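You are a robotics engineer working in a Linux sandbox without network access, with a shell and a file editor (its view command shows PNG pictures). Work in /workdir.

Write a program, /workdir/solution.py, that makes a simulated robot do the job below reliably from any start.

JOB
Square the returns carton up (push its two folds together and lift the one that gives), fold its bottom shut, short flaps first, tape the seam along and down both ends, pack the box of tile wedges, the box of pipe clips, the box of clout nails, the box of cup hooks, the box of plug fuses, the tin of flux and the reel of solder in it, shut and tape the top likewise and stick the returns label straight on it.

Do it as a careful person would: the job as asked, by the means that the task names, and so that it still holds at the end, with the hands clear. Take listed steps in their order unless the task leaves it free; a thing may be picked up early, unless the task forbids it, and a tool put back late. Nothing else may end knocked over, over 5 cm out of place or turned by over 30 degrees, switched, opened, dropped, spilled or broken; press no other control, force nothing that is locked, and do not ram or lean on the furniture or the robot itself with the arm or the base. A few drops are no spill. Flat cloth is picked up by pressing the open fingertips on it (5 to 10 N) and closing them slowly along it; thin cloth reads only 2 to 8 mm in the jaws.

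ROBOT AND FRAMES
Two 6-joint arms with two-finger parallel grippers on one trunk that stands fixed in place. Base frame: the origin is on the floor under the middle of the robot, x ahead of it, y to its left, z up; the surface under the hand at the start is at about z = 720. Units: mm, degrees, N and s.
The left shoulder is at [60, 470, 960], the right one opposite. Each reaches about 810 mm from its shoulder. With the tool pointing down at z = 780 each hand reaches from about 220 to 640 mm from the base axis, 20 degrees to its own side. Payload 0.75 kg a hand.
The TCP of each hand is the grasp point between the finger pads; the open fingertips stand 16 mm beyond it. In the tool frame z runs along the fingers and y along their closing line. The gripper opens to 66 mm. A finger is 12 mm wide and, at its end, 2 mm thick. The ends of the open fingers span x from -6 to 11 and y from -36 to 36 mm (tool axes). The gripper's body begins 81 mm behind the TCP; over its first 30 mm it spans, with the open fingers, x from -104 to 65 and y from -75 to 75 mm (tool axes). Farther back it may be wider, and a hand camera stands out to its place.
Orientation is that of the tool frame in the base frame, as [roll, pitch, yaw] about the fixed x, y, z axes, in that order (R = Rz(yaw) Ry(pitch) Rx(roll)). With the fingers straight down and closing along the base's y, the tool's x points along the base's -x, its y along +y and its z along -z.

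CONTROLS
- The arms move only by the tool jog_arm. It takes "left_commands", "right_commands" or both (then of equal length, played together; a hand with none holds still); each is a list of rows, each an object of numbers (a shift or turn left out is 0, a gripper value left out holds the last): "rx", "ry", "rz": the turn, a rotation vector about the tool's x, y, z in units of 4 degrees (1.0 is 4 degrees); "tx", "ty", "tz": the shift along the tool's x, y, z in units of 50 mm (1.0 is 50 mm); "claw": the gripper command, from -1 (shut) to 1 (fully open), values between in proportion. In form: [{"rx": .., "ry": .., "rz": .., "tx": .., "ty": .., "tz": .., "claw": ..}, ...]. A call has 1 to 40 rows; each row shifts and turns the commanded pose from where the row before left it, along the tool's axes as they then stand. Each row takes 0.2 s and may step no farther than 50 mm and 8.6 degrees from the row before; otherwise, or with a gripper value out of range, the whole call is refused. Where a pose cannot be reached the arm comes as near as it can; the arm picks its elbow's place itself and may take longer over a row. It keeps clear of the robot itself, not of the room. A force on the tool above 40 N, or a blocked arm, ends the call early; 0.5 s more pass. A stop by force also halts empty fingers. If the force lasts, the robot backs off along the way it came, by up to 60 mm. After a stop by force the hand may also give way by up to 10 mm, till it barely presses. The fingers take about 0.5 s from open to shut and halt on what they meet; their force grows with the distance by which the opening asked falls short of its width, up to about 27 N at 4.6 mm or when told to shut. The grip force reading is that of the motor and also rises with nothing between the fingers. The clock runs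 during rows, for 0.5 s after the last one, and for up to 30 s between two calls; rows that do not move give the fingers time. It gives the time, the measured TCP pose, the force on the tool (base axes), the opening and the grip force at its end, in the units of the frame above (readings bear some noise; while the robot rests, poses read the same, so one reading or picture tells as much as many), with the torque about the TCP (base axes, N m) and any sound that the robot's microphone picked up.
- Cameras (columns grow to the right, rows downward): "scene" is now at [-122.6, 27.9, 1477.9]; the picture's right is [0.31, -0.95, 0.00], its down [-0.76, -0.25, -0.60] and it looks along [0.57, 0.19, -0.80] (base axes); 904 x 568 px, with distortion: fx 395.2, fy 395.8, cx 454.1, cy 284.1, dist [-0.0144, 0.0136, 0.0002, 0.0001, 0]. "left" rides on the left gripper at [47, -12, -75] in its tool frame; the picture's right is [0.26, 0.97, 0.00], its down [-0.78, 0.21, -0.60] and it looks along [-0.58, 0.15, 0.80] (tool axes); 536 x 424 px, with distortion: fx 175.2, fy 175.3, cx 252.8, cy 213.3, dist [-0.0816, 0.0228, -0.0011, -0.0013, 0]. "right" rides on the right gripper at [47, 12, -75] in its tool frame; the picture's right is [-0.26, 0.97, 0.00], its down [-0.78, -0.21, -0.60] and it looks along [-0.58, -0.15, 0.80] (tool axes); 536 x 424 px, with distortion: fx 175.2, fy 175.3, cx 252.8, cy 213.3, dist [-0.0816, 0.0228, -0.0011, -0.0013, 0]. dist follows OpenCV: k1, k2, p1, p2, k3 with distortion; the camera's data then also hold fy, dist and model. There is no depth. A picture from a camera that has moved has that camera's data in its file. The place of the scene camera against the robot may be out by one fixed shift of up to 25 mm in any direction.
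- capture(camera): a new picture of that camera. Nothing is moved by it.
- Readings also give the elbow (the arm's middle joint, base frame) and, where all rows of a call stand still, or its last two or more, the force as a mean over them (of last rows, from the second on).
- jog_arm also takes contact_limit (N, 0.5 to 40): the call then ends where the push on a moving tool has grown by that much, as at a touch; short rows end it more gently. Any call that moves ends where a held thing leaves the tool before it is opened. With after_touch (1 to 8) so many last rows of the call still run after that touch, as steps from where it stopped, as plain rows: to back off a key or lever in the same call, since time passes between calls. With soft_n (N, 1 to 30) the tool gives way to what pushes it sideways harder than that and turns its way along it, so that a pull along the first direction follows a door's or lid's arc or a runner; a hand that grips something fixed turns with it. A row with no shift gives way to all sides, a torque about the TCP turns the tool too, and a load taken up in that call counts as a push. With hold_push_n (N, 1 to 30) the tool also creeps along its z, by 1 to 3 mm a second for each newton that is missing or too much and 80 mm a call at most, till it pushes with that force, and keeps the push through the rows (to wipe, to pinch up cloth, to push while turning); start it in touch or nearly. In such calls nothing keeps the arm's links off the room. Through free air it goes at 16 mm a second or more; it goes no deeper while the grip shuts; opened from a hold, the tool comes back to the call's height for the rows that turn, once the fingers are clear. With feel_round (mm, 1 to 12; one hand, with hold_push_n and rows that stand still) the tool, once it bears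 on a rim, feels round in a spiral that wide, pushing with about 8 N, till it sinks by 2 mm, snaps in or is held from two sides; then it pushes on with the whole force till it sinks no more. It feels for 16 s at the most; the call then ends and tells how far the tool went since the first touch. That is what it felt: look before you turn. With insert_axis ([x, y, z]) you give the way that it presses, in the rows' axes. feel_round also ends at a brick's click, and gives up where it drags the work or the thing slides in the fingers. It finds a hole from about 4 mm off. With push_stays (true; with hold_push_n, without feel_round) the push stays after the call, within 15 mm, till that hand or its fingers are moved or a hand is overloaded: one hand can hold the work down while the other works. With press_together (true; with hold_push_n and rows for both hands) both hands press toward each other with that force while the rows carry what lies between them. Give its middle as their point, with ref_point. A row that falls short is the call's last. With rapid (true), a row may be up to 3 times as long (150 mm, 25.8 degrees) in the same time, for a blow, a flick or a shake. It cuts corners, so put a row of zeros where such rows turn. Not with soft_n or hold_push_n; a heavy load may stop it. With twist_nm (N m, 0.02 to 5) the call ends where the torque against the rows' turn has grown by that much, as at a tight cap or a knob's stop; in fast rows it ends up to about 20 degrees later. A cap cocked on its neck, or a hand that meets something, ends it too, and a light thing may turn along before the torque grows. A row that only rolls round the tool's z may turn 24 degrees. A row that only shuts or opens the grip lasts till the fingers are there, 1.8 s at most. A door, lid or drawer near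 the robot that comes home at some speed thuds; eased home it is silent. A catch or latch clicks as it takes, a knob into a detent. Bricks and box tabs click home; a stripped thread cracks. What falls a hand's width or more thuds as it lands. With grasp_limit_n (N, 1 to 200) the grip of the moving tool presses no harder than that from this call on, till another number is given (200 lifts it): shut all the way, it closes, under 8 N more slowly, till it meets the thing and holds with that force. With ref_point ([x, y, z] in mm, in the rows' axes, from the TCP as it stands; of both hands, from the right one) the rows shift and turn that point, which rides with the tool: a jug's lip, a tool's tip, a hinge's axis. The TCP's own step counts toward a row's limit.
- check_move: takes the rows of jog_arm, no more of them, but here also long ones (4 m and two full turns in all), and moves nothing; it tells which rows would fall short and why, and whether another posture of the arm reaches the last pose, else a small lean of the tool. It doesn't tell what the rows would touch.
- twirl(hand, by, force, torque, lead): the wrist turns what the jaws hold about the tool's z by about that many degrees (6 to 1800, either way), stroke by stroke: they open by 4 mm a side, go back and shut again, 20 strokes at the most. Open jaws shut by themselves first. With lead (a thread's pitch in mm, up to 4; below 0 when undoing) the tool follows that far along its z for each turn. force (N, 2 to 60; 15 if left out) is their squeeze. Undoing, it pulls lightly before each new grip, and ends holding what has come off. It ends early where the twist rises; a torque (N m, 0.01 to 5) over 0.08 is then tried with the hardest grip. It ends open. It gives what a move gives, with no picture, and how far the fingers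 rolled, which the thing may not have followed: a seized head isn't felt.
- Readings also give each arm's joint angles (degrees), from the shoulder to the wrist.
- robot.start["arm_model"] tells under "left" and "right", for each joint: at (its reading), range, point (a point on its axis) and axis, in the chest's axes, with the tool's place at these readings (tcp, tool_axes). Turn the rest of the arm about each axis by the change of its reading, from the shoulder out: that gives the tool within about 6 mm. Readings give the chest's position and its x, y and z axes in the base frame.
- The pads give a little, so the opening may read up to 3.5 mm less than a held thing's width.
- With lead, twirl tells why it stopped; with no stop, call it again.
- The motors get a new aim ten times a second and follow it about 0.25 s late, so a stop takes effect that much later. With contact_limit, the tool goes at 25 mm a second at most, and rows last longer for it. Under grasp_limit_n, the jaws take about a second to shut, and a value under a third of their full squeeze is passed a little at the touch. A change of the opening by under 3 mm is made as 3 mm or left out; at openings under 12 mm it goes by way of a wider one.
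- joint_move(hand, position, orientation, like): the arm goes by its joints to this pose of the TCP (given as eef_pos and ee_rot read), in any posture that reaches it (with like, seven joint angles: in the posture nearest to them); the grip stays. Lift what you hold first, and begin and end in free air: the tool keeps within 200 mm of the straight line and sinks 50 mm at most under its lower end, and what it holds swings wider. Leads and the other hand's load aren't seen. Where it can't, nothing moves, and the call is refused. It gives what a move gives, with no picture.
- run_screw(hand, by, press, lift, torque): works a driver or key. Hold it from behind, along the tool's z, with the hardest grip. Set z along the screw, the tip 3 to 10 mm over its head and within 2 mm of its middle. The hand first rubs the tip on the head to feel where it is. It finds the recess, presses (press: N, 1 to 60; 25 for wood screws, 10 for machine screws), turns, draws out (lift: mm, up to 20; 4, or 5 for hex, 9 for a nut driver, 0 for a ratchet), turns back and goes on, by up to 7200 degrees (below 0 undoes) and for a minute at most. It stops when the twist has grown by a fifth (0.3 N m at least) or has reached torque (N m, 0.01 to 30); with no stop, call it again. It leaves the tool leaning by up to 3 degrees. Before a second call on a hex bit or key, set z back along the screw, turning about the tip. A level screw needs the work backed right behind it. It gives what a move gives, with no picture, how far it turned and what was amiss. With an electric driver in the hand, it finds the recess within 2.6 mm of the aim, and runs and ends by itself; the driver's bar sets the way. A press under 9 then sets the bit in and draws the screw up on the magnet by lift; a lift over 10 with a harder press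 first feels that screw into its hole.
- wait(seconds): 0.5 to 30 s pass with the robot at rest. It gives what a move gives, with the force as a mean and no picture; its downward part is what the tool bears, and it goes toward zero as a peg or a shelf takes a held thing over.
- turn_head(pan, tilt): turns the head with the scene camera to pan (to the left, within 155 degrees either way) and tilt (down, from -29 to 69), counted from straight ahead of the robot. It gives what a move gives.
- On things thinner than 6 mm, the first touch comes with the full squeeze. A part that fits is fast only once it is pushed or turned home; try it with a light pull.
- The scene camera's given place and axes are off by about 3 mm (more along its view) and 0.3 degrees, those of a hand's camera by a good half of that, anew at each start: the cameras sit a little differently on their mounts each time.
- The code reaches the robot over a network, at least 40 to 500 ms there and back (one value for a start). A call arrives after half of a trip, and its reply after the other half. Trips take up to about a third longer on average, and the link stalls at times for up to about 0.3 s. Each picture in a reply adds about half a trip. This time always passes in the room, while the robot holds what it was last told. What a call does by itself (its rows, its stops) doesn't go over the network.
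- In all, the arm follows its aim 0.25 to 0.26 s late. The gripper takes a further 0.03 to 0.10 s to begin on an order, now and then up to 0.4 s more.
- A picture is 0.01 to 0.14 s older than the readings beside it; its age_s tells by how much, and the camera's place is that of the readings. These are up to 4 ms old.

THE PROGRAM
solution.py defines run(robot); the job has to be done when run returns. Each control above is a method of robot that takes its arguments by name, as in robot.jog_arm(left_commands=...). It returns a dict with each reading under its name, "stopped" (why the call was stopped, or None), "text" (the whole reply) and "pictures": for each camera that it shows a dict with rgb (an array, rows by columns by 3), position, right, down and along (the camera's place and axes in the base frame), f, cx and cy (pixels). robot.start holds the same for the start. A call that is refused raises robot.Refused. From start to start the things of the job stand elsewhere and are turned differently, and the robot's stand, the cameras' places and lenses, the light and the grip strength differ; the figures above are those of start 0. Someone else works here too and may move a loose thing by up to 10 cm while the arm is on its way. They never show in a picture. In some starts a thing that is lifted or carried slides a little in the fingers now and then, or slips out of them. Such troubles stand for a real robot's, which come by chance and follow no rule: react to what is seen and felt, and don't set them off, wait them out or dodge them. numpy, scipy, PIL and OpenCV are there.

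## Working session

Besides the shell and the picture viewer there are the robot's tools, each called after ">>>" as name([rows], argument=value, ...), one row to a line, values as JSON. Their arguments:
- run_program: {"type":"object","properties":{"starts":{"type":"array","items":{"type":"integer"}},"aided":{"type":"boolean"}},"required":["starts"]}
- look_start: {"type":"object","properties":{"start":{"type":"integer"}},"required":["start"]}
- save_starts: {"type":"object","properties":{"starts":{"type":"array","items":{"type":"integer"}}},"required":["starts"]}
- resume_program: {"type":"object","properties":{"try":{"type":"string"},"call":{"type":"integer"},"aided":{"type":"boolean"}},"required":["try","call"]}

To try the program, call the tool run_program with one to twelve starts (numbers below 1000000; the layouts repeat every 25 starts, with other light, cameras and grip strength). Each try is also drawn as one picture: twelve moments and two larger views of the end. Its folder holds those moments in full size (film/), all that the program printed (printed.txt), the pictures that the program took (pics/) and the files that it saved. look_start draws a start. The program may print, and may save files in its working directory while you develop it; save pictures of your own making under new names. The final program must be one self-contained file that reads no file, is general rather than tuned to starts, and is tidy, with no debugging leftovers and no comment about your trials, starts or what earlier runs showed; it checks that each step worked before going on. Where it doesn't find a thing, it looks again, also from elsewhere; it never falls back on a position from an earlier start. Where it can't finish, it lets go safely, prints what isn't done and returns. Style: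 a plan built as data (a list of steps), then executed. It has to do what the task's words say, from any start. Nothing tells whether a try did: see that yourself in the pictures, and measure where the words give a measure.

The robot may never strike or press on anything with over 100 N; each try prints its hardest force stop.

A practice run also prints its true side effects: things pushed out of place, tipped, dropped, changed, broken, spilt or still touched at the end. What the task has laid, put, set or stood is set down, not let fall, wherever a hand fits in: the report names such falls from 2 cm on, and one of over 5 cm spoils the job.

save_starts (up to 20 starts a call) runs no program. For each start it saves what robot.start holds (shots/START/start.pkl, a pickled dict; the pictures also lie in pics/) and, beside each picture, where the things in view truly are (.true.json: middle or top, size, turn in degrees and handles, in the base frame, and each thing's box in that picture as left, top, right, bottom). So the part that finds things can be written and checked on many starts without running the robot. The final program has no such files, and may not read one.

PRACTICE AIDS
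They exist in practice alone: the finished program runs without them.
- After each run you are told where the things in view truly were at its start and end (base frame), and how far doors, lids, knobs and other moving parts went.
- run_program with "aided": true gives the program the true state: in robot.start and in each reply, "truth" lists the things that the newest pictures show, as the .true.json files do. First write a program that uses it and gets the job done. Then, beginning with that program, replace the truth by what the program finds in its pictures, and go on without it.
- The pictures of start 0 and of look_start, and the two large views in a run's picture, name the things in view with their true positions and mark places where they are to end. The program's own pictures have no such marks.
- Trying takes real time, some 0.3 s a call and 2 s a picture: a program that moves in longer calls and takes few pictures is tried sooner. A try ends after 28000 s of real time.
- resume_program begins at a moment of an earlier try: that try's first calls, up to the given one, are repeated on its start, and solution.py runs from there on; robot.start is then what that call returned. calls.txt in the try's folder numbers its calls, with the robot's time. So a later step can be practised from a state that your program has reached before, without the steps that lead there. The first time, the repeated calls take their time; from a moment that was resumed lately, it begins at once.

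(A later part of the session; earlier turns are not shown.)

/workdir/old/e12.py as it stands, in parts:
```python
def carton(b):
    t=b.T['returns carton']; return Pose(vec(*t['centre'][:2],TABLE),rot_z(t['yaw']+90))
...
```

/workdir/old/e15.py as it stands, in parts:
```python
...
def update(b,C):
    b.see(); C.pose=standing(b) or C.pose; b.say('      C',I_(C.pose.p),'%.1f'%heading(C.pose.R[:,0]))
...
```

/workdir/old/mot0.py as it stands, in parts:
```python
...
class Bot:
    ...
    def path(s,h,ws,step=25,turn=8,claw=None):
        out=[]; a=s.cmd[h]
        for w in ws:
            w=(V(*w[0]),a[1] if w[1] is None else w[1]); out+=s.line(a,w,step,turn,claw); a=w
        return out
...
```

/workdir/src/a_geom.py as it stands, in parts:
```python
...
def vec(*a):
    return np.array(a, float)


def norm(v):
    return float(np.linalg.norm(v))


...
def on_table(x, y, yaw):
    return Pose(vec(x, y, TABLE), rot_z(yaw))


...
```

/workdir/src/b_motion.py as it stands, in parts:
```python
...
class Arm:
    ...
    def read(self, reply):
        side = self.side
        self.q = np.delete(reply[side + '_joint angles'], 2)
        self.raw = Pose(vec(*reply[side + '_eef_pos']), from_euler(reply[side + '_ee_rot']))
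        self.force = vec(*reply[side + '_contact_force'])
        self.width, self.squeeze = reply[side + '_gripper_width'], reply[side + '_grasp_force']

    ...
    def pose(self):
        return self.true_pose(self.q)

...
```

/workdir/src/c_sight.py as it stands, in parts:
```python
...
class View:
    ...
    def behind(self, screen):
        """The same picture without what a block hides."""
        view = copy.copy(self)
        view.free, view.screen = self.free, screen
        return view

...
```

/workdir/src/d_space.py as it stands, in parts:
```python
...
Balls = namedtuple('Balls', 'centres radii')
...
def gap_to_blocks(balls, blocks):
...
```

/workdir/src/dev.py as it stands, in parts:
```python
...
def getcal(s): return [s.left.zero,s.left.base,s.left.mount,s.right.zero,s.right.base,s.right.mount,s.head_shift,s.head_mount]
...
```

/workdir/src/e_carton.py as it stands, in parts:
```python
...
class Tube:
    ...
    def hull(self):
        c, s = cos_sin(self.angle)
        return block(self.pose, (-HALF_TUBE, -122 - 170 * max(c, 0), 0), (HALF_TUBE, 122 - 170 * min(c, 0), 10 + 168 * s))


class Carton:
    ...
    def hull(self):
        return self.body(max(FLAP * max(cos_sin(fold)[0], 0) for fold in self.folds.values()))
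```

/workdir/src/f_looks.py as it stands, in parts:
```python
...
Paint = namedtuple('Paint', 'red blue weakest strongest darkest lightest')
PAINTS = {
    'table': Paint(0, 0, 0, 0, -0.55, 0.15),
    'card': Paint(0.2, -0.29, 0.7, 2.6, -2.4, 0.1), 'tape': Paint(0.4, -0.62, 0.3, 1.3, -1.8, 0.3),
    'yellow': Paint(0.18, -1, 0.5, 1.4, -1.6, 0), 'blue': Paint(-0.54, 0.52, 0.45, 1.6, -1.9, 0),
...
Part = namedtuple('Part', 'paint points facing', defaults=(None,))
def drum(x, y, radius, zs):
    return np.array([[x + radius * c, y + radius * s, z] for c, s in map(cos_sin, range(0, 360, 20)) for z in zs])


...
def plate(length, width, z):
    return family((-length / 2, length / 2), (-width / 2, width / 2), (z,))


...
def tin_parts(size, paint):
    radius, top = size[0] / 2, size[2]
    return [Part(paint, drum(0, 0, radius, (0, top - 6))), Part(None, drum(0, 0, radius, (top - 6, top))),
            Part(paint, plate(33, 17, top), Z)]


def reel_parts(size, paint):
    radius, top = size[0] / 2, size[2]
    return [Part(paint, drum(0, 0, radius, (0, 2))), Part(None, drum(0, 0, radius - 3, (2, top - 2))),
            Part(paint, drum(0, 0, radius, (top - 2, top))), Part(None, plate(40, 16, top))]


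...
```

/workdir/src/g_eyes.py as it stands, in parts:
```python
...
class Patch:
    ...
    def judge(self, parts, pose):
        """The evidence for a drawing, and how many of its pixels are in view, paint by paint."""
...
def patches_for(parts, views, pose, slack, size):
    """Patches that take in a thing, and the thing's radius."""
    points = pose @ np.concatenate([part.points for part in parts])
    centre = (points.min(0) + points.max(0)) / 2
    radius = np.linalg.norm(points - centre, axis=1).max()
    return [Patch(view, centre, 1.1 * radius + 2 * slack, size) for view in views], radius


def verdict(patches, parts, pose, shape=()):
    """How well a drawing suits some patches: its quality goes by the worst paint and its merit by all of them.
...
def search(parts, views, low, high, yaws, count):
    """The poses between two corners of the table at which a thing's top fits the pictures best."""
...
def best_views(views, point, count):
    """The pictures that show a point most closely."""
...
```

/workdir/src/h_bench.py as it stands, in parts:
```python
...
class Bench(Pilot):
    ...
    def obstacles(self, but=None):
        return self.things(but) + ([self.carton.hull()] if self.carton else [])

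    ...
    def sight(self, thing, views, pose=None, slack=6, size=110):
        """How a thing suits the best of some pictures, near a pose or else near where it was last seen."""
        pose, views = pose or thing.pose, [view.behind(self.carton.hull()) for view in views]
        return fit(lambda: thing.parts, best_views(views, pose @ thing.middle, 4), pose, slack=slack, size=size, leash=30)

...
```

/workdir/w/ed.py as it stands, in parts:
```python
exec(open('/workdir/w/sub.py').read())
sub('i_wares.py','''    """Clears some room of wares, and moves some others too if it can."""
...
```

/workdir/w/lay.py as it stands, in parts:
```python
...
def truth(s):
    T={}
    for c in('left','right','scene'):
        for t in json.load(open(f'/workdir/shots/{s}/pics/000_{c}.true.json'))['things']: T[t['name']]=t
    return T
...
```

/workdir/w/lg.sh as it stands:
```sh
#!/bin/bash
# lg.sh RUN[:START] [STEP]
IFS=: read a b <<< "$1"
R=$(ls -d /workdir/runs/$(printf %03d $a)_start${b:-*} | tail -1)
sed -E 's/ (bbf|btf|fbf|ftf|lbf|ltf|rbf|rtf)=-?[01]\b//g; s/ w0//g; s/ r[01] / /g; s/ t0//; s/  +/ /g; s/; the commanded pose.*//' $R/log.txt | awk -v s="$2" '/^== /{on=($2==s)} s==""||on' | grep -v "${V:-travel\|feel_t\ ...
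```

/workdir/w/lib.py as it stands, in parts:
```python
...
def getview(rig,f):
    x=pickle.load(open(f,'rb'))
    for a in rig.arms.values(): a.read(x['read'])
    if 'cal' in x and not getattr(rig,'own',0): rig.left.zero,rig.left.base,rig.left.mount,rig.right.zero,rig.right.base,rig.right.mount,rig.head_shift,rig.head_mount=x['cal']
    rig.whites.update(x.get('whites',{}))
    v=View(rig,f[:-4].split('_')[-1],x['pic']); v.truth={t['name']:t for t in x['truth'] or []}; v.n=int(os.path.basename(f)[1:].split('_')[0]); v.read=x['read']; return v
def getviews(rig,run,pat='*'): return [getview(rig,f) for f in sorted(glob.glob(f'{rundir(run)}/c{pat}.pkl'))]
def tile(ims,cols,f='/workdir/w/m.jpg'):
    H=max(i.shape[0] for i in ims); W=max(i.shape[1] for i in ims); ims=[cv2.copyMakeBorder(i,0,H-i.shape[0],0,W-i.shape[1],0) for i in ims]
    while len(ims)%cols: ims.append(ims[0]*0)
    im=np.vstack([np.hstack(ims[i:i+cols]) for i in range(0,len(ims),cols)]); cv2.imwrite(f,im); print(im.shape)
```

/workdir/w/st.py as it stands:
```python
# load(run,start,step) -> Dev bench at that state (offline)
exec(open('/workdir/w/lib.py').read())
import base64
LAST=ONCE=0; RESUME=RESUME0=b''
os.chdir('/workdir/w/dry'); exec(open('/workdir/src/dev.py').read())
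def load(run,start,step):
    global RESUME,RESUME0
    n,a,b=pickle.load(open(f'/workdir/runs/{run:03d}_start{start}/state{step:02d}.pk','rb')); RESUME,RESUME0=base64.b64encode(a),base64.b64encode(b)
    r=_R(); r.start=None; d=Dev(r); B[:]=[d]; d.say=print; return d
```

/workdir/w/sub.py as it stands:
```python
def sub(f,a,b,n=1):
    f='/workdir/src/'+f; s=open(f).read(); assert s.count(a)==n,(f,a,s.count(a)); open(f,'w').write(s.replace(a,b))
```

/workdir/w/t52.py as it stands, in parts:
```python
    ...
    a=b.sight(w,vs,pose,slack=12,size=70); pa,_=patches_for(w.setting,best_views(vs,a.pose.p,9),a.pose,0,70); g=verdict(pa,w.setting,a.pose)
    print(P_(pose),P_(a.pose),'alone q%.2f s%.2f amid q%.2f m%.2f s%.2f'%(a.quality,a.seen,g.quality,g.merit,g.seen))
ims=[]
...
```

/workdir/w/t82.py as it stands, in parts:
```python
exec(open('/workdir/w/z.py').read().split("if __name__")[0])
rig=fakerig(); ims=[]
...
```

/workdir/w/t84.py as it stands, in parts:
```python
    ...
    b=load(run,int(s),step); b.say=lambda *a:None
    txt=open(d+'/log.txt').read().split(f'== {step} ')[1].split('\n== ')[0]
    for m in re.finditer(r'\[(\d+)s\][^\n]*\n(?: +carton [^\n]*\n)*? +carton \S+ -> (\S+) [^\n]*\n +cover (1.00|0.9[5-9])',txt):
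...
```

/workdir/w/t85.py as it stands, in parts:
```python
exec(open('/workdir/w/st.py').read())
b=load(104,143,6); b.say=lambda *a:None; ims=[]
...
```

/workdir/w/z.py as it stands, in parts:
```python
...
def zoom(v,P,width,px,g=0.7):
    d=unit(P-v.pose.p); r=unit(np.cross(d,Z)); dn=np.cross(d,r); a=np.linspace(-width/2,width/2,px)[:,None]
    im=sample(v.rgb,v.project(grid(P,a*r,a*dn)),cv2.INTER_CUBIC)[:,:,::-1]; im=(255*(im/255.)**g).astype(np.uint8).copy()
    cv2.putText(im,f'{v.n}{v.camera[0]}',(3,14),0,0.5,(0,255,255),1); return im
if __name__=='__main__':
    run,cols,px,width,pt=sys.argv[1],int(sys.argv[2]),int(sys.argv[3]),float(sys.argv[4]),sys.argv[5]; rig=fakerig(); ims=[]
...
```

```bash
cd /workdir; cat > w/t86.py <<'E'
# t86.py RUN START STEP WARE# pats.. : why does find fail?
exec(open('/workdir/w/st.py').read()); exec(open('/workdir/w/z.py').read().split("if __name__")[0].split('\n',2)[2])
run,start,step,k=map(int,sys.argv[1:5]); b=load(run,start,step); th=b.wares[k]; d=f'/workdir/runs/{run:03d}_start{start}'
views=[v for p in sys.argv[5:] for v in getviews(b,d,'%03d_*'%int(p))]
t=[v.truth[th.name] for v in views if th.name in v.truth][-1]; P=on_table(*t['centre'][:2],t['yaw']); print(P.p,t['yaw'])
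for v in views:
    f=b.sight(th,[v],P,slack=6,size=70); 
    pa,_=patches_for(th.setting,[v.behind(b.carton.hull())],f.pose,0,70); a=verdict(pa,th.setting,f.pose); ev,se,to=pa[0].judge(th.setting,f.pose)
    print(v.n,v.camera,'err',(f.pose.p-P.p)[:2],'alone q%.2f m%.2f s%.2f'%(f.quality,f.merit,f.seen),'amid q%.2f m%.2f s%.2f'%(a.quality,a.merit,a.seen),dict(zip(pa[0].names[1:],zip((ev/(se+1)).round(2),se.round()))))
tile([zoom(v,P.p+20*Z,260,300) for v in views],4)
E
export OMP_NUM_THREADS=1 OPENBLAS_NUM_THREADS=1; ls runs/106_start155 | grep "^c2[2-4]" | tr '\n' ' '; python3 w/t86.py 106 155 8 0 222 227 230 233 236 239 242 245 | sed 's/np.float64//g'
```

```text
c221_scene.pkl c222_scene.pkl c227_scene.pkl c229_right.pkl c233_left.pkl c236_left.pkl c239_left.pkl c242_left.pkl c245_right.pkl c248_right.pkl [538. 121. 720.] -129.0
222 scene err [-24.84   6.65] alone q-0.02 m0.25 s0.75 amid q-0.06 m0.14 s0.63 {'table': ((-0.13), (188.0)), 'yellow': ((0.0), (0.0)), 'dim': ((-0.11), (374.0)), 'pale': ((0.38), (206.0))}
227 scene err [3.12 3.73] alone q0.36 m0.96 s0.80 amid q0.10 m0.01 s0.67 {'table': ((-0.49), (207.0)), 'yellow': ((0.83), (28.0)), 'dim': ((0.81), (384.0)), 'pale': ((0.31), (223.0))}
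233 left err [0. 0.] alone q0.50 m1.00 s0.00 amid q0.50 m1.00 s0.00 {'table': ((0.0), (0.0)), 'yellow': ((0.0), (0.0)), 'dim': ((0.0), (0.0)), 'pale': ((0.0), (0.0))}
236 left err [0. 0.] alone q0.50 m1.00 s0.00 amid q0.50 m1.00 s0.00 {'table': ((0.0), (0.0)), 'yellow': ((0.0), (0.0)), 'dim': ((0.0), (0.0)), 'pale': ((0.0), (0.0))}
239 left err [0. 0.] alone q0.50 m1.00 s0.00 amid q0.50 m1.00 s0.00 {'table': ((0.0), (0.0)), 'yellow': ((0.0), (0.0)), 'dim': ((0.0), (0.0)), 'pale': ((0.0), (0.0))}
242 left err [2.96 1.36] alone q0.46 m1.03 s0.99 amid q0.41 m0.36 s0.96 {'table': ((-0.1), (450.0)), 'yellow': ((0.0), (0.0)), 'dim': ((0.76), (465.0)), 'pale': ((0.41), (206.0))}
245 right err [0. 0.] alone q0.50 m1.00 s0.00 amid q0.50 m1.00 s0.00 {'table': ((0.0), (0.0)), 'yellow': ((0.0), (0.0)), 'dim': ((0.0), (0.0)), 'pale': ((0.0), (0.0))}
(600, 1200, 3)
```

View /workdir/w/m.jpg

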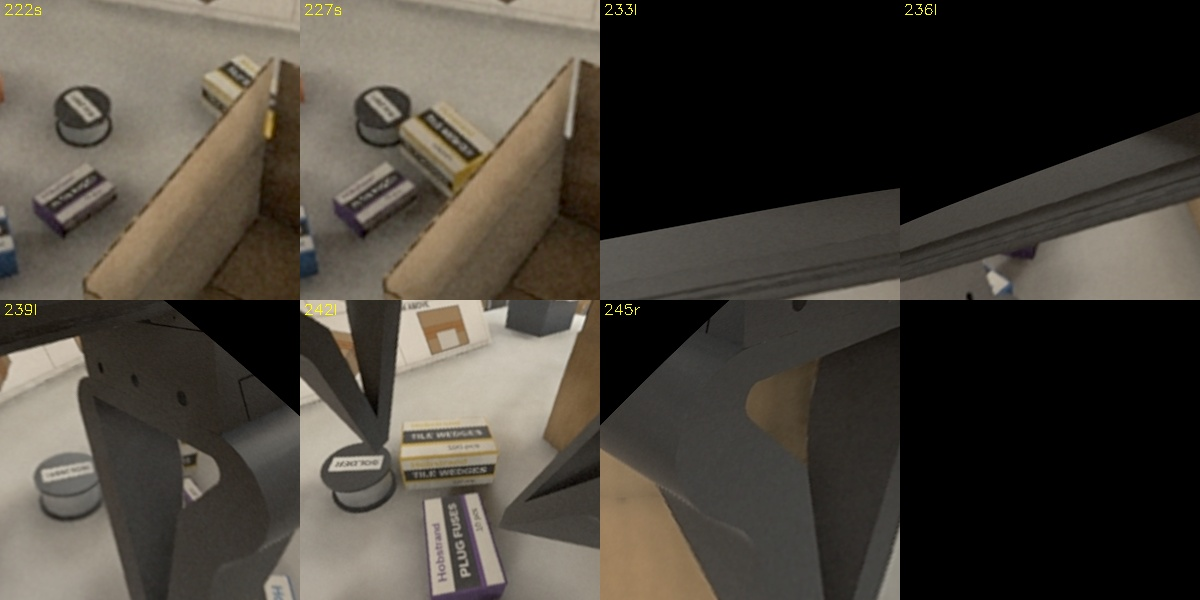

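```bash
cd /workdir; export OMP_NUM_THREADS=1 OPENBLAS_NUM_THREADS=1; W=150 w/lg.sh 106:174 1 | head -64; ls runs/106_start174 | grep "^c\(0[6-9]\|1[0-3]\)" | tr '\n' ' '
```

```text
== 1 clear the working room n=58 t=148 cpu=54
 [59s] bw=178
 carton 368,-33,-12 -> 368,-33,-12 0 q0.94
 hand sees box of clout nails q0.68 428,156,47 -> 429,157,48 err -2,1,0
63 pick_up L 429,157,749 e 0,0,1 F 1,0,2 w61
65 pick_up L 425,159,788 e -4,2,-5 F 1,-1,-6 w45
66 pick_up L 428,156,836 e -1,0,-2 F 0,-2,-5 w45
68 convey L 456,313,750 e 0,2,2 F 0,-1,-1 w45
70 convey L 455,314,838 e -1,3,0 F 1,0,-2 w53
 [72s] C 370,-33,722 y-103 bw=178
 carton 368,-33,-12 -> 368,-33,-12 0 q0.94
 hand sees box of tile wedges q0.61 571,2,154 -> 571,2,155 err 0,1,0
76 pick_up L 564,6,751 e 1,0,1 F -5,7,2 w66
78 pick_up L 551,14,796 e 2,1,2 F 7,-7,-3 w48
79 pick_up L 535,22,842 e 0,3,2 F 6,-5,-2 w48
81 convey L 375,282,750 e -1,2,0 F -2,1,4 w48
83 convey L 350,296,839 e 1,0,-1 F 2,-2,-3 w58
 [85s] bw=178
 carton 368,-33,-12 -> 368,-33,-12 0 q0.94
 hand sees box of pipe clips q0.61 232,215,80 -> 232,215,80 err -3,1,-1
89 pick_up L 234,226,749 e -3,2,0 F -1,2,2 w64
!! clear the working room: the grip has missed the box of pipe clips
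 [94s] bw=178
 carton 368,-33,-12 -> 369,-34,-12 0 q0.94
 find box of pipe clips 1 227,214,82 q0.57 err -6,1,0
 find box of pipe clips 2 False 
 find box of pipe clips 7 229,215,82 q0.58 err -4,2,0
 hand sees box of pipe clips q0.62 229,215,82 -> 230,215,82 err -3,2,0
119 pick_up L 232,227,749 e -2,2,-1 F -1,2,2 w66
!! clear the working room: the grip has missed the box of pipe clips
 [124s] bw=178
 carton 369,-34,-12 -> 368,-33,-12 0 q0.94
 find box of pipe clips 1 226,213,83 q0.58 err -5,1,0
 find box of pipe clips 2 False 
 find box of pipe clips 7 False 
!! clear the working room: the box of pipe clips is nowhere to be seen
 [146s] C 370,-33,722 y-103 bw=178
 carton 368,-33,-12 -> 368,-33,-12 0 q0.94
 find box of pipe clips 1 False 
 find box of pipe clips 2 False 
 find box of pipe clips 7 False 
!! clear the working room: the box of pipe clips is nowhere to be seen
 [168s] C 370,-33,722 y-103 bw=178
 carton 368,-33,-12 -> 368,-34,-12 0 q0.94
 find box of pipe clips 1 False 
 find box of pipe clips 2 False 
 find box of pipe clips 7 228,213,82 q0.51 err -3,1,-1
 hand sees box of pipe clips q0.61 228,213,82 -> 229,214,83 err -2,2,0
193 pick_up L 231,226,749 e -3,3,-1 F -2,2,2 w66
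!! clear the working room: the grip has missed the box of pipe clips
 [198s] bw=178
 carton 368,-34,-12 -> 368,-33,-12 0 q0.94
 find box of pipe clips 1 False 
 find box of pipe clips 2 False 
 find box of pipe clips 7 False 
!! clear the working room: the box of pipe clips is nowhere to be seen
 [220s] C 370,-33,722 y-103 bw=178
 carton 368,-33,-12 -> 368,-33,-12 0 q0.94
 find box of pipe clips 1 False 
 find box of pipe clips 2 False 
 find box of pipe clips 7 False 
!! clear the working room: the box of pipe clips is nowhere to be seen
 [242s] C 370,-33,722 y-103 bw=178
 carton 368,-33,-12 -> 368,-34,-12 0 q0.94
c062_left.pkl c072_scene.pkl c075_left.pkl c085_scene.pkl c088_left.pkl c094_scene.pkl c096_left.pkl c099_left.pkl c102_left.pkl c105_left.pkl c108_left.pkl c111_right.pkl c114_right.pkl c118_left.pkl c124_scene.pkl c126_left.pkl c129_left.pkl c132_left.pkl c135_left.pkl c138_left.pkl 
```

```bash
cd /workdir; export OMP_NUM_THREADS=1 OPENBLAS_NUM_THREADS=1; V=zzz W=150 w/lg.sh 106:174 1 | sed -n '/hand sees box of pipe/,/find/p' | head -12;  python3 w/t86.py 106 174 1 1 85 88 94 96 102 118 126 132 | sed 's/np.float64//g'
```

```text
 hand sees box of pipe clips q0.61 232,215,80 -> 232,215,80 err -3,1,-1
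89 pick_up L 234,226,749 e -3,2,0 F -1,2,2 w64
90 grip L 235,226,749 e -3,2,0 F -1,0,3 w52
!! clear the working room: the grip has missed the box of pipe clips
91 grip L 235,226,749 e -2,2,-1 F -1,2,1 w66
92 back_out L 257,269,841 e -3,2,1 F -1,0,-3 w66
93 travel L 305,470,1051 e -2,2,-1 F 0,0,-2 w66
 [94s] bw=178
 carton 368,-33,-12 -> 369,-34,-12 0 q0.94
 find box of pipe clips 1 227,214,82 q0.57 err -6,1,0
 hand sees box of pipe clips q0.62 229,215,82 -> 230,215,82 err -3,2,0
119 pick_up L 232,227,749 e -2,2,-1 F -1,2,2 w66
[231. 212. 720.] -97.0
85 scene err [-1.35  3.38] alone q0.54 m1.21 s0.61 amid q0.52 m1.03 s0.48 {'table': ((0.42), (189.0)), 'blue': ((0.78), (35.0)), 'dim': ((0.76), (307.0)), 'pale': ((0.52), (141.0))}
88 left err [1.62 3.06] alone q0.58 m1.24 s1.00 amid q0.53 m0.58 s1.00 {'table': ((0.05), (581.0)), 'blue': ((0.76), (305.0)), 'dim': ((0.58), (252.0)), 'pale': ((0.62), (218.0))}
94 scene err [-3.59  3.22] alone q0.54 m1.21 s0.59 amid q0.53 m0.97 s0.46 {'table': ((0.37), (186.0)), 'blue': ((0.76), (32.0)), 'dim': ((0.79), (300.0)), 'pale': ((0.53), (127.0))}
96 left err [-2.09  3.11] alone q0.64 m1.10 s1.00 amid q0.32 m0.27 s1.00 {'table': ((-0.18), (775.0)), 'blue': ((0.0), (0.0)), 'dim': ((0.65), (392.0)), 'pale': ((0.6), (338.0))}
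102 left err [-1.49 -0.34] alone q0.39 m0.98 s0.66 amid q0.36 m0.50 s0.68 {'table': ((0.02), (500.0)), 'blue': ((0.0), (0.0)), 'dim': ((0.33), (245.0)), 'pale': ((0.89), (251.0))}
118 left err [-0.96  1.61] alone q0.54 m1.19 s1.00 amid q0.42 m0.43 s1.00 {'table': ((-0.08), (580.0)), 'blue': ((0.8), (304.0)), 'dim': ((0.52), (256.0)), 'pale': ((0.63), (212.0))}
126 left err [-3.25  1.91] alone q0.63 m1.10 s1.00 amid q0.30 m0.25 s1.00 {'table': ((-0.2), (778.0)), 'blue': ((0.0), (0.0)), 'dim': ((0.64), (393.0)), 'pale': ((0.62), (336.0))}
132 left err [-2.55 -1.46] alone q0.43 m1.02 s0.71 amid q0.38 m0.47 s0.69 {'table': ((0.0), (491.0)), 'blue': ((0.0), (0.0)), 'dim': ((0.36), (257.0)), 'pale': ((0.86), (257.0))}
(600, 1200, 3)
```

View /workdir/w/m.jpg

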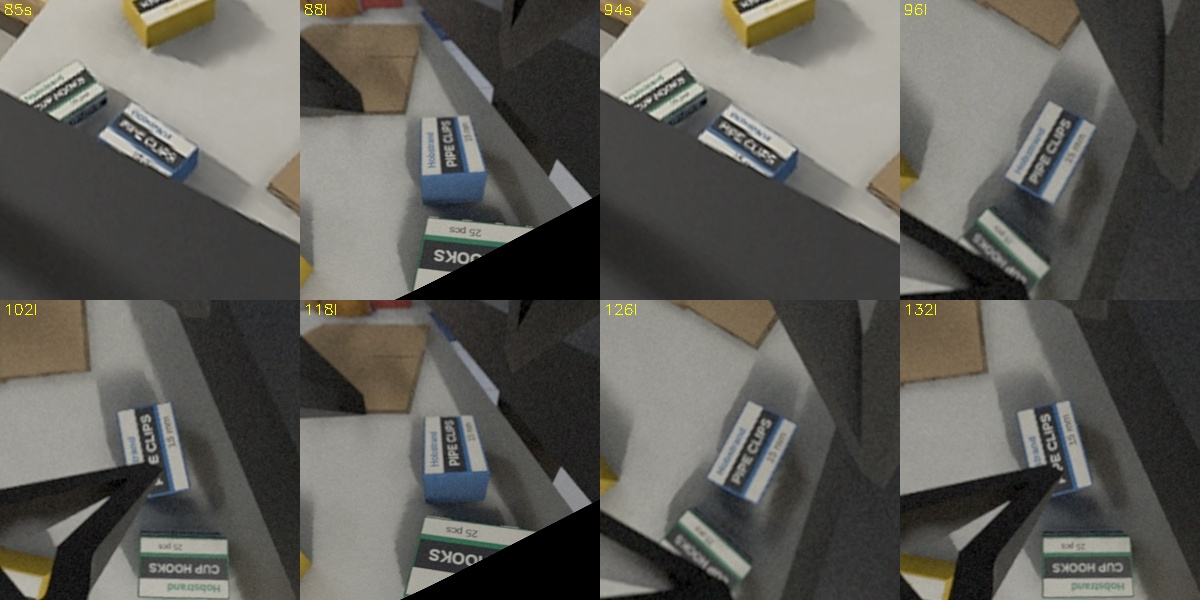

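```bash
cd /workdir; export OMP_NUM_THREADS=1 OPENBLAS_NUM_THREADS=1; for s in 151 152 155 159; do echo $s; V=zzz W=150 w/lg.sh 106:$s | grep -B3 -A8 "grip has missed" | grep "hand sees\|pick_up\|grip L\|grip R\|find\|!!"; done;  python3 w/t86.py 106 152 1 5 57 59 62 65 68 136 213 222 | sed 's/np.float64//g'
```

```text
151
 hand sees box of pipe clips q0.61 265,169,98 -> 265,168,97 err -2,-1,0
63 pick_up L 264,167,750 e -1,0,0 F 1,-1,2 w66
64 grip L 264,167,749 e -1,0,-1 F 1,-1,1
!! clear the working room: the grip has missed the box of pipe clips
 find box of pipe clips 1 242,251,96 q0.52 err -1,1,0
69 grip L 222,284,878 e -3,-2,-2 F 1,-1,1 w66
152
 hand sees box of plug fuses q0.73 405,213,69 -> 405,214,69 err -1,-3,0
241 pick_up L 405,215,744 e 0,1,-1 F 0,0,2 w56
242 grip L 404,217,742 e -2,3,-3 F -3,2,2
!! clear the working room: the grip has missed the box of plug fuses
 find box of plug fuses 1 453,167,66 q0.64 err -1,-3,0
247 grip L 364,212,846 e -2,-3,0 F -3,2,-1 w66
155
 hand sees box of plug fuses q0.69 475,146,38 -> 474,146,38 err 2,1,0
75 pick_up L 469,146,743 e -5,0,-2 F -1,0,2 w56
76 grip L 470,145,742 e -4,-1,-3 F -1,1,0
!! clear the working room: the grip has missed the box of plug fuses
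 find box of plug fuses 1 407,130,40 q0.75 err 2,1,-2
81 grip L 357,213,845 e 1,-1,-1 F -3,2,0 w66
159
 hand sees box of tile wedges q0.55 408,240,44 -> 407,239,44 err -1,2,1
190 pick_up L 408,244,749 e -4,0,-2 F -1,0,1 w66
191 grip L 408,243,749 e -4,0,-2 F 0,0,2
!! pack the box of tile wedges: the grip has missed the box of tile wedges
 find box of tile wedges 1 298,251,124 q0.70 err -56,87,83
196 grip L 268,281,878 e 0,-2,-1 F -3,2,1 w66
[550. 415. 720.] -80.0
57 scene err [ 3.35 -0.16] alone q0.78 m1.56 s1.00 amid q0.63 m0.65 s1.00 {'table': ((0.16), (658.0)), 'red': ((0.77), (573.0))}
59 left err [0. 0.] alone q0.50 m1.00 s0.00 amid q0.50 m1.00 s0.00 {'table': ((0.0), (0.0)), 'red': ((0.0), (0.0))}
62 left err [ 3.33 -2.94] alone q0.77 m1.53 s1.00 amid q0.44 m0.35 s1.00 {'table': ((-0.04), (750.0)), 'red': ((0.75), (495.0))}
65 left err [0. 0.] alone q0.50 m1.00 s0.00 amid q0.50 m1.00 s0.00 {'table': ((0.0), (0.0)), 'red': ((0.0), (0.0))}
68 left err [0. 0.] alone q0.50 m1.00 s0.00 amid q0.50 m1.00 s0.00 {'table': ((0.0), (0.0)), 'red': ((0.0), (0.0))}
136 left err [0. 0.] alone q0.50 m1.00 s0.00 amid q0.50 m1.00 s0.00 {'table': ((0.0), (0.0)), 'red': ((0.0), (0.0))}
213 left err [0. 0.] alone q0.50 m1.00 s0.00 amid q0.50 m1.00 s0.00 {'table': ((0.0), (0.0)), 'red': ((0.0), (0.0))}
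222 left err [0. 0.] alone q0.50 m1.00 s0.00 amid q0.50 m1.00 s0.00 {'table': ((0.0), (0.0)), 'red': ((0.0), (0.0))}
(600, 1200, 3)
```

View /workdir/w/m.jpg

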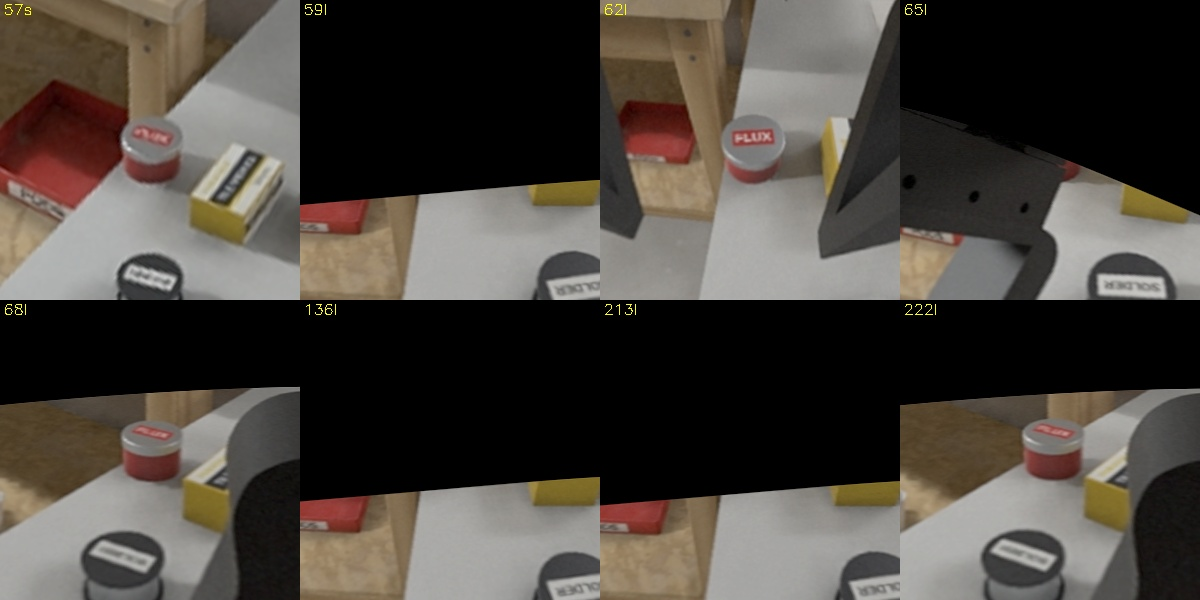

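```bash
cd /workdir; export OMP_NUM_THREADS=1 OPENBLAS_NUM_THREADS=1; cp -r src old/src_run106; python3 - <<'E'
exec(open('/workdir/w/sub.py').read())
sub('f_looks.py',"""    'table': Paint(0, 0, 0, 0, -0.55, 0.15),
""","""    'table': Paint(0, 0, 0, 0, -0.55, 0.15), 'grey': Paint(0, 0, 0, 0, -1, 0.5),
""")
sub('f_looks.py',"""    return [Part(paint, drum(0, 0, radius, (0, top - 6))), Part(None, drum(0, 0, radius, (top - 6, top))),
            Part(paint, plate(33, 17, top), Z)]""","""    return [Part(paint, drum(0, 0, radius, (0, top - 6))), Part(None, drum(0, 0, radius, (top - 6, top))),
            Part('grey', drum(0, 0, radius - 2, (top,))), Part(None, plate(37, 22, top), Z), Part(paint, plate(33, 17, top), Z)]""")
sub('f_looks.py',"""            Part(paint, drum(0, 0, radius, (top - 2, top))), Part(None, plate(40, 16, top))]""",
"""            Part(paint, drum(0, 0, radius, (top - 2, top))), Part(None, plate(42, 19, top)), Part('pale', plate(38, 14, top))]""")
E
cat > w/t87.py <<'E'
# benchmark of candidates: python3 t87.py part  -> w/cand{part}.pk
exec(open('/workdir/w/st.py').read()); exec(open('/workdir/w/z.py').read().split("if __name__")[0].split('\n',2)[2])
import re,random
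part=int(sys.argv[1]); dirs=[d for r in(106,104,97,95) for d in sorted(glob.glob(f'/workdir/runs/{r:03d}_start*'))]
seen=set(); dd=[]
for d in dirs:
    s=int(d.split('start')[1])
    if s not in seen: seen.add(s); dd.append(d)
out=[]
def feats(b,th,views,truth,tag,area,count=6):
    views=[v.behind(b.carton.hull()) for v in views]; taken=b.obstacles(th)[len(b.unexplored):]
    for rank,pose in enumerate([p for p in search(th.parts,views,*area,th.yaws,20) if gap_to_blocks(Balls((p@th.middle)[None],np.zeros(1)),taken)>12][:count]):
        f=b.sight(th,views,pose,slack=12,size=70); bv=best_views(views,f.pose.p,9); pa,_=patches_for(th.setting,bv,f.pose,0,70)
        J=np.array([p.judge(th.setting,f.pose) for p in pa])
        out.append(dict(tag=tag,ware=b.wares.index(th),rank=rank,err=norm(f.pose.p[:2]-truth[:2]) if truth is not None else 999,p=f.pose.p,names=pa[0].names[1:],J=J,alone=(f.quality,f.merit,f.seen),im=zoom(bv[-1],f.pose.p+20*Z,160,120)))
for d in dd[part::2]:
    run,start=int(d.split('/')[-1][:3]),int(d.split('start')[1]); log=open(d+'/log.txt').read(); steps={int(a):int(n) for a,n in re.findall(r'^== (\d+) .* n=(\d+)',log,re.M)}
    if 1 not in steps: continue
    b=load(run,start,1); fs=[f for f in sorted(glob.glob(d+'/c*.pkl')) if int(os.path.basename(f)[1:4])<=57]
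    cal=[x.copy() for x in getcal(b)]; b.own=1; views=[getview(b,f) for f in fs[1:]]; T={}
    for v in views: T.update(v.truth)
    for th in b.wares:
        t=vec(*T[th.name]['centre']) if th.name in T else th.pose.p
        feats(b,th,views,t,(run,start,'survey'),th.area,4); feats(b,th,views[-1:],t,(run,start,'scene1'),th.area,4)
    for st in (8,11,15):
        if st+1 not in steps: continue
        b=load(run,start,st); b.own=1; fs=[f for f in sorted(glob.glob(d+'/c*.pkl')) if steps[st]<int(os.path.basename(f)[1:4])<=steps[st+1]]
        sc=getview(b,[f for f in fs if 'scene' in f][0]); hands=[getview(b,f) for f in fs if 'scene' not in f][:1]
        for th in b.wares:
            t=None if th.slot else vec(*sc.truth[th.name]['centre']) if th.name in sc.truth else th.pose.p
            feats(b,th,[sc],t,(run,start,f'scene{st}'),th.area,3)
            if hands and t is not None and norm(hands[0].pose.p[:2]-t[:2])<200 and th is not b.wares[st-8]: feats(b,th,[sc]+hands,t,(run,start,f'pair{st}'),(t[:2]-135,t[:2]+135),3)
    pickle.dump(out,open(f'/workdir/w/cand{part}.pk','wb')); print(d,len(out),flush=True)
E
(timeout 560 python3 w/t87.py 0 > w/o0.txt 2>&1 &); timeout 560 python3 w/t87.py 1 > w/o1.txt 2>&1; sleep 5; tail -3 w/o0.txt w/o1.txt
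```

```text
tail: option used in invalid context -- 3
```

```bash
cd /workdir; tail -n 3 w/o0.txt; tail -n 3 w/o1.txt
```

```text
/workdir/runs/097_start138 1309
/workdir/runs/095_start126 1443
/workdir/runs/095_start136 1580
/workdir/runs/097_start148 1287
/workdir/runs/095_start128 1418
/workdir/runs/095_start145 1552
```

```bash
cd /workdir; cat > w/t88.py <<'E'
import pickle,numpy as np,cv2,sys
C=[c for p in(0,1) for c in pickle.load(open(f'/workdir/w/cand{p}.pk','rb'))]
PATCHY=('table','yellow','blue','orange','green','purple'); COL=['yellow','blue','orange','green','purple','red','sooty']
for c in C:
    ev,se,to=c['J'].sum(0); nm=list(c['names']); k=nm.index('table'); own=[i for i in range(len(nm)) if i!=k]
    d=0.04*se[own].sum()+1; m=(ev+d/2)/(se+d); c['marks']=dict(zip(nm,m)); c['proof']=dict(zip(nm,ev/(se+d)))
    c['merit']=m[own].mean()+m[own].min(); c['table']=m[k]; c['col']=c['proof'][COL[c['ware']]]
    c['q']=min(m[i]+0.45*(nm[i] in PATCHY) for i in own); c['seen']=(c['J'][:,1][:,own].sum(1)/(c['J'][:,2][:,own].sum(1)+1)).max()
    c['pmin']=min(c['proof'][nm[i]] for i in own)
def show(L,f='/workdir/w/m.jpg',n=40):
    ims=[]
    for c in L[:n]:
        im=np.vstack([c['im'],np.zeros((40,120,3),np.uint8)])
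        for j,t in enumerate([f"{c['tag'][1]} {c['tag'][2]} w{c['ware']}",f"m{c['merit']:.2f} t{c['table']:.2f}",f"c{c['col']:.2f} q{c['q']:.2f} s{c['seen']:.1f}"]): cv2.putText(im,t,(1,131+13*j),0,0.36,(255,255,255),1)
        ims.append(im)
    while len(ims)%10: ims.append(ims[0]*0)
    cv2.imwrite(f,np.vstack([np.hstack(ims[i:i+10]) for i in range(0,len(ims),10)]))
T=[c for c in C if c['err']<12]; F=[c for c in C if c['err']>35]
if __name__=='__main__':
    print(len(T),len(F),len(C))
    np.set_printoptions(precision=2,suppress=True,linewidth=200)
    for w in range(7):
        t=[c for c in T if c['ware']==w and c['seen']>.45]; f=[c for c in F if c['ware']==w and c['seen']>.45]
        print(w,len(t),len(f))
        for k in('merit','table','col','q'): print('  ',k,np.percentile([c[k] for c in t],[0,2,10,50]),np.percentile([c[k] for c in f],[50,90,98,100]))
    show(sorted([c for c in F if c['seen']>.45 and c['q']>.15],key=lambda c:-c['merit']))
E
python3 w/t88.py
```

```text
708 2209 3132
0 77 306
   merit [0.73 0.85 1.1  1.26] [-0.57  0.24  0.43  0.86]
   table [-0.13 -0.08  0.32  0.63] [0.46 0.85 0.92 0.94]
   col [-0.15 -0.07  0.42  0.67] [-0.66 -0.04  0.    0.21]
   q [0.42 0.45 0.5  0.6 ] [-0.16  0.17  0.3   0.39]
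1 88 326
   merit [0.32 0.8  0.93 1.12] [-0.36  0.27  0.41  0.71]
   table [-0.28 -0.14  0.27  0.77] [0.53 0.89 0.92 0.94]
   col [-0.18 -0.02  0.    0.48] [-0.66  0.    0.    0.27]
   q [0.32 0.35 0.44 0.57] [-0.13  0.16  0.28  0.56]
2 91 319
   merit [0.44 0.57 0.95 1.22] [-0.3   0.33  0.5   0.96]
   table [-0.05  0.18  0.32  0.62] [0.6  0.9  0.93 0.95]
   col [-0.31 -0.21  0.19  0.51] [-0.54  0.    0.    0.08]
   q [0.35 0.41 0.53 0.63] [-0.11  0.13  0.26  0.44]
3 113 264
   merit [0.02 0.48 0.8  1.17] [-0.51  0.31  0.52  0.68]
   table [0.17 0.26 0.42 0.77] [0.62 0.9  0.93 0.95]
   col [-0.35 -0.14  0.    0.51] [-0.74  0.    0.    0.  ]
   q [0.16 0.36 0.47 0.6 ] [-0.22  0.1   0.25  0.41]
4 114 265
   merit [0.29 0.69 0.99 1.24] [-0.61  0.31  0.47  0.78]
   table [0.2  0.29 0.46 0.81] [0.56 0.92 0.94 0.96]
   col [-0.3  -0.08  0.3   0.53] [-0.74  0.    0.    0.  ]
   q [0.31 0.45 0.53 0.64] [-0.23  0.14  0.27  0.36]
5 111 351
   merit [0.61 0.63 0.85 1.17] [-0.91 -0.39 -0.2   0.27]
   table [-0.27 -0.12  0.42  0.77] [0.9  0.94 0.95 0.96]
   col [0.49 0.54 0.58 0.69] [-0.94 -0.4  -0.31  0.04]
   q [0.2  0.22 0.34 0.54] [-0.91 -0.37 -0.28  0.08]
6 109 300
   merit [0.63 0.67 0.78 1.05] [-0.22  0.1   0.44  0.65]
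   table [0.25 0.32 0.57 0.8 ] [0.19 0.69 0.91 0.94]
   col [0.5  0.56 0.73 0.86] [0.13 0.68 0.79 0.89]
   q [0.14 0.16 0.26 0.41] [-0.22 -0.02  0.11  0.27]
```

View /workdir/w/m.jpg

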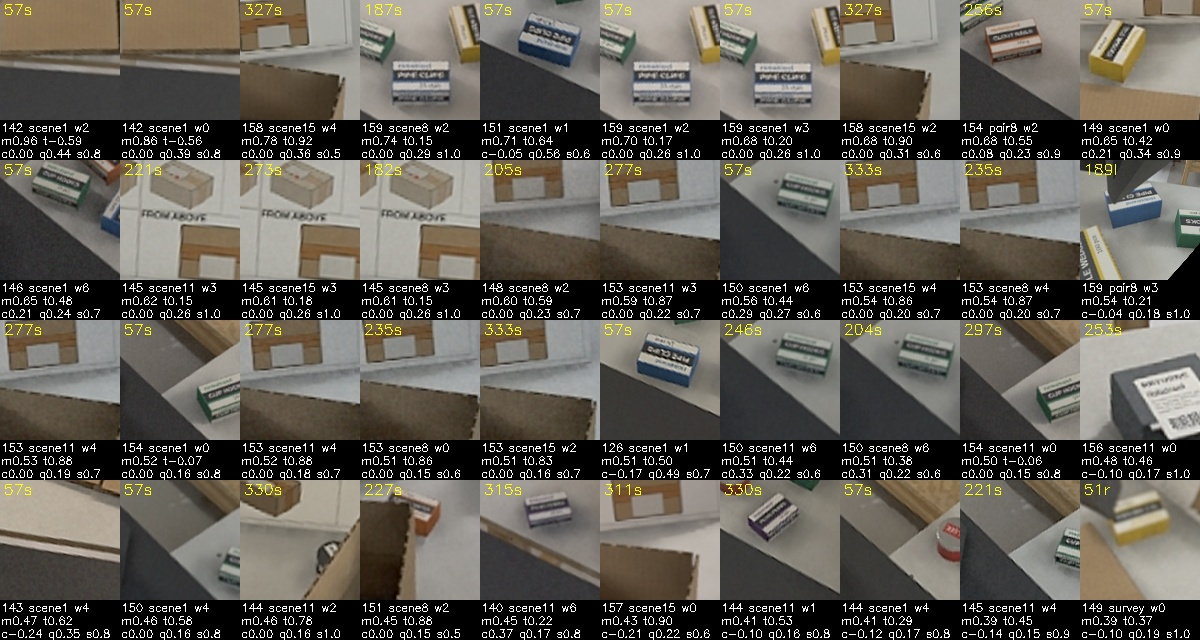

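```bash
cd /workdir; cat src/e_carton.py; grep -n "find(\|find_again\|peek(\|look_at(\|\.setting\|amid_table\|\.merit\|\.near\b" src/[a-z]_*.py w/off.py | grep -v "^src/h_bench"; cat w/off.py | head -70
```

```text
# ---------------------------------------------------------------- the carton

HALF_LENGTH, HALF_WIDTH, BOARD, FLAP = 122.0, 87.0, 4.0, 86.0
BOTTOM_UP, UPRIGHT = 189.0, 105.0
NEAR, FAR, LEFT, RIGHT = 0, 180, -90, 90
SHORT, LONG = (NEAR, FAR), (LEFT, RIGHT)
HALF_TUBE = 137.0


class Tube:
    """The carton lying open-ended on a long wall. Its pose lies under that wall's middle, with x away from the robot.

    The short walls rise by an angle from the right: 0 is flat and 90 square."""

    def __init__(self, pose, angle):
        self.pose, self.angle = pose, angle

    def hull(self):
        c, s = cos_sin(self.angle)
        return block(self.pose, (-HALF_TUBE, -122 - 170 * max(c, 0), 0), (HALF_TUBE, 122 - 170 * min(c, 0), 10 + 168 * s))


class Carton:
    """The standing carton. Its pose lies on the table under its middle, with x along the seam and toward the robot.

    An upper flap is named by the heading of its wall in those axes. Its fold is 0 upright and 90 shut."""

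    def __init__(self, pose, top):
        self.pose, self.top = pose, top
        self.folds = dict.fromkeys(SHORT + LONG, 0.0)

    def hinge(self, flap):
        """Axes in the middle of a flap's crease: x outward, z up."""
        out, height = (HALF_LENGTH, self.top - 6) if flap in SHORT else (HALF_WIDTH, self.top - 2)
        return self.pose @ Pose(rot_z(flap) @ vec(out, 0, height), rot_z(flap))

    def flap(self, flap, fold):
        """Axes of a folded flap: x out of its outer face, z from the crease to its edge."""
        return self.hinge(flap) @ turned(rot_y(-fold))

    def flap_block(self, flap, fold=None):
        half = HALF_WIDTH - 4 if flap in SHORT else HALF_LENGTH - 1
        return block(self.flap(flap, self.folds[flap] if fold is None else fold), (-2, -half, 0), (2, half, FLAP))

    def walls(self):
        return [block(self.hinge(flap), (-2, -half, -self.top), (2, half, 0))
                for flaps, half in ((SHORT, HALF_WIDTH), (LONG, HALF_LENGTH)) for flap in flaps]

    def blocks(self, but=()):
        return self.walls() + [self.flap_block(flap) for flap in self.folds if flap not in but]

    def body(self, above=0):
        return block(self.pose, (-HALF_LENGTH - 2, -HALF_WIDTH - 2, 0), (HALF_LENGTH + 2, HALF_WIDTH + 2, self.top + above))

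    def hull(self):
        return self.body(max(FLAP * max(cos_sin(fold)[0], 0) for fold in self.folds.values()))
src/f_looks.py:55:def amid_table(parts):
src/i_wares.py:198:        ware.pose, ware.near, ware.shifted = None, ware.pose.p + shift / 2, True
src/i_wares.py:258:        ware.near, ware.reach, arm.load, arm.held = before.p, outstretch(side, before.p) - 30, NO_LOAD, None
src/j_tube.py:109:        views.append(bench.peek('left', tube.pose @ (0, 150, 60), tube.pose.R[:, 1]))
src/l_tape.py:76:    gun.pose = bench.confirm(gun, bench.peek('right', gun.pose @ gun.middle, Z / 2))
src/l_tape.py:82:    if seen.merit < 0.3 or abs(along) > 28 or abs(across) > 9:
src/l_tape.py:207:    behind = bench.peek('right', carton.pose @ (-HALF_LENGTH, 0, carton.top - 30), -carton.pose.R[:, 0])
src/l_tape.py:220:    bench.find_again(bench.gun, bench.look())
src/l_tape.py:227:    bench.find_again(bench.gun, bench.look())
src/z_plan.py:29:        arm.held.thing.near = arm.pose.p
w/off.py:28:            if not w.pose and not w.slot: w.pose=s.was.shifted(2*(w.near-s.was.p))
w/off.py:37:    def find(s,t,v): return False
w/off.py:39:    def find_again(s,t,v): pass
w/off.py:52:    if b.carton.angle>8: b.peek('left', b.carton.pose @ (0, 150, 60), b.carton.pose.R[:, 1])
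# offline run of the whole plan on a kinematic robot with perfect (noisy) sight: off.py STARTS [noise] [last step]
import sys,time,traceback,builtins
exec(open('/workdir/w/lay.py').read().split("if __name__")[0])
S7=pickle.load(open('/workdir/shots/7/start.pkl','rb'))
LAY=pickle.load(open('/workdir/w/layouts.pk','rb'))
class Fake:
    class Refused(Exception): pass
    start=S7
class Off(Bench):
    def call(s,control,**k): s.calls+=1; s.heard+='rip snap'; return {'stopped':None}
    def play(s,knots,tries=3):
        s.calls+=1; s.rows+=len(next(iter(knots.values()))); s.heard+='rip'
        for side,run in knots.items():
            a=s.arms[side]; a.trail+=[k.q for k in run]; a.q=a.aim=a.order=run[-1].q; a.push=run[-1].push
            for k in run:
                if k.opening is not None: a.opening=k.opening
    def pin(s,side): s.arms[side].exact=True
    def grip(s,**k):
        for side,o in k.items():
            a=s.arms[side]; a.opening=a.width=o; tip=a.goal@(TIP*Z)
            if o==0:
                for w in s.loose():
                    if norm(w.pose.p-tip)<30: a.width=w.size[1]-2
                if s.gun.pose and norm(s.gun.pose@(60,0,7)-tip)<10: a.width=22
    def capture(s,c): s.pics+=1
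    def review(s,*t):
        for w in s.wares:
            if not w.pose and not w.slot: w.pose=s.was.shifted(2*(w.near-s.was.p))
        s.look(); s.follow_carton(None)
    def follow_carton(s,v):
        c=s.carton
        if getattr(c,'seen',None) is not c.pose:
            if hasattr(c,'seen') or not isinstance(c,Tube): c.pose=c.pose@slid(*(s.rng.uniform(-1,1,3)*s.noise*(1,1,.35)))
            c.seen=c.pose
    def sight_carton(s,v,pose=None,shape=()): return Fit(s.carton.pose,(53,53),1,1,1,1)
    def confirm(s,t,v): return t.pose
    def find(s,t,v): return False
    def sight(s,t,*a,**k): return Fit(t.pose,(),-1,1,1,1)
    def find_again(s,t,v): pass
    def plan(s,side,st,**k):
        p=Bench.plan(s,side,st,**k); s.last=p; return p
    def reach_for(s,*ps):
        s.worst=max(s.worst,*(p.cost for p in ps)); Bench.reach_for(s,*ps)
def survey_(b):
    L=LAY[b.start]; b.carton=Tube(on_table(*L['carton']),2); b.gun.pose=on_table(*L['gun']); b.label.pose=on_table(*L['label'])
    for w in b.wares: w.pose=on_table(*L[w.name])
    note_leaflet(b,np.tile([max(620,max(w.pose.p[0] for w in b.wares)+55,corners(b.carton.hull())[:,0].max()+40)+92.4,100,880],(40,1))); take_stock(b)
def tape_cover(*a): return 1
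def gun_offset(*a): return 0
def sight_tube(b):
    b.look(); b.follow_carton(None)
    if b.carton.angle>8: b.peek('left', b.carton.pose @ (0, 150, 60), b.carton.pose.R[:, 1])
def feel_table(b,p): pass
def stuck_label(b): b.look(); return Fit(b.carton.pose@Pose(vec(0,40,105),np.eye(3)),(),1,1,1,1)
_convey,_drag=convey,drag
def convey(b,w,g,r):
    b.ev+=f"{'p' if isinstance(r,Slot) else 'T'}{b.wares.index(w)}{g.side[0]}{g.cost:.1f} "; _convey(b,w,g,r)
def drag(b,w,room):
    b.was=p=w.pose; r=_drag(b,w,room)
    if w.pose is not p: b.ev+=f'D{b.wares.index(w)} '
    return r
_draw,_flf=draw,fold_long_flap
def draw(b,g):
    try: _draw(b,g); b.ev+='draw%s%.1f '%(b.last.side[0],b.last.cost)
    except OutOfReach: b.ev+='NODRAW '; raise
def fold_long_flap(b,side,flap,places,later=()):
    p=_flf(b,side,flap,places,later)
    if len(places)>2: b.ev+='L%d '%b.carton.pose.local(b.left.goal@(TIP*Z))[0]
    return p
_cf=check_folded
```

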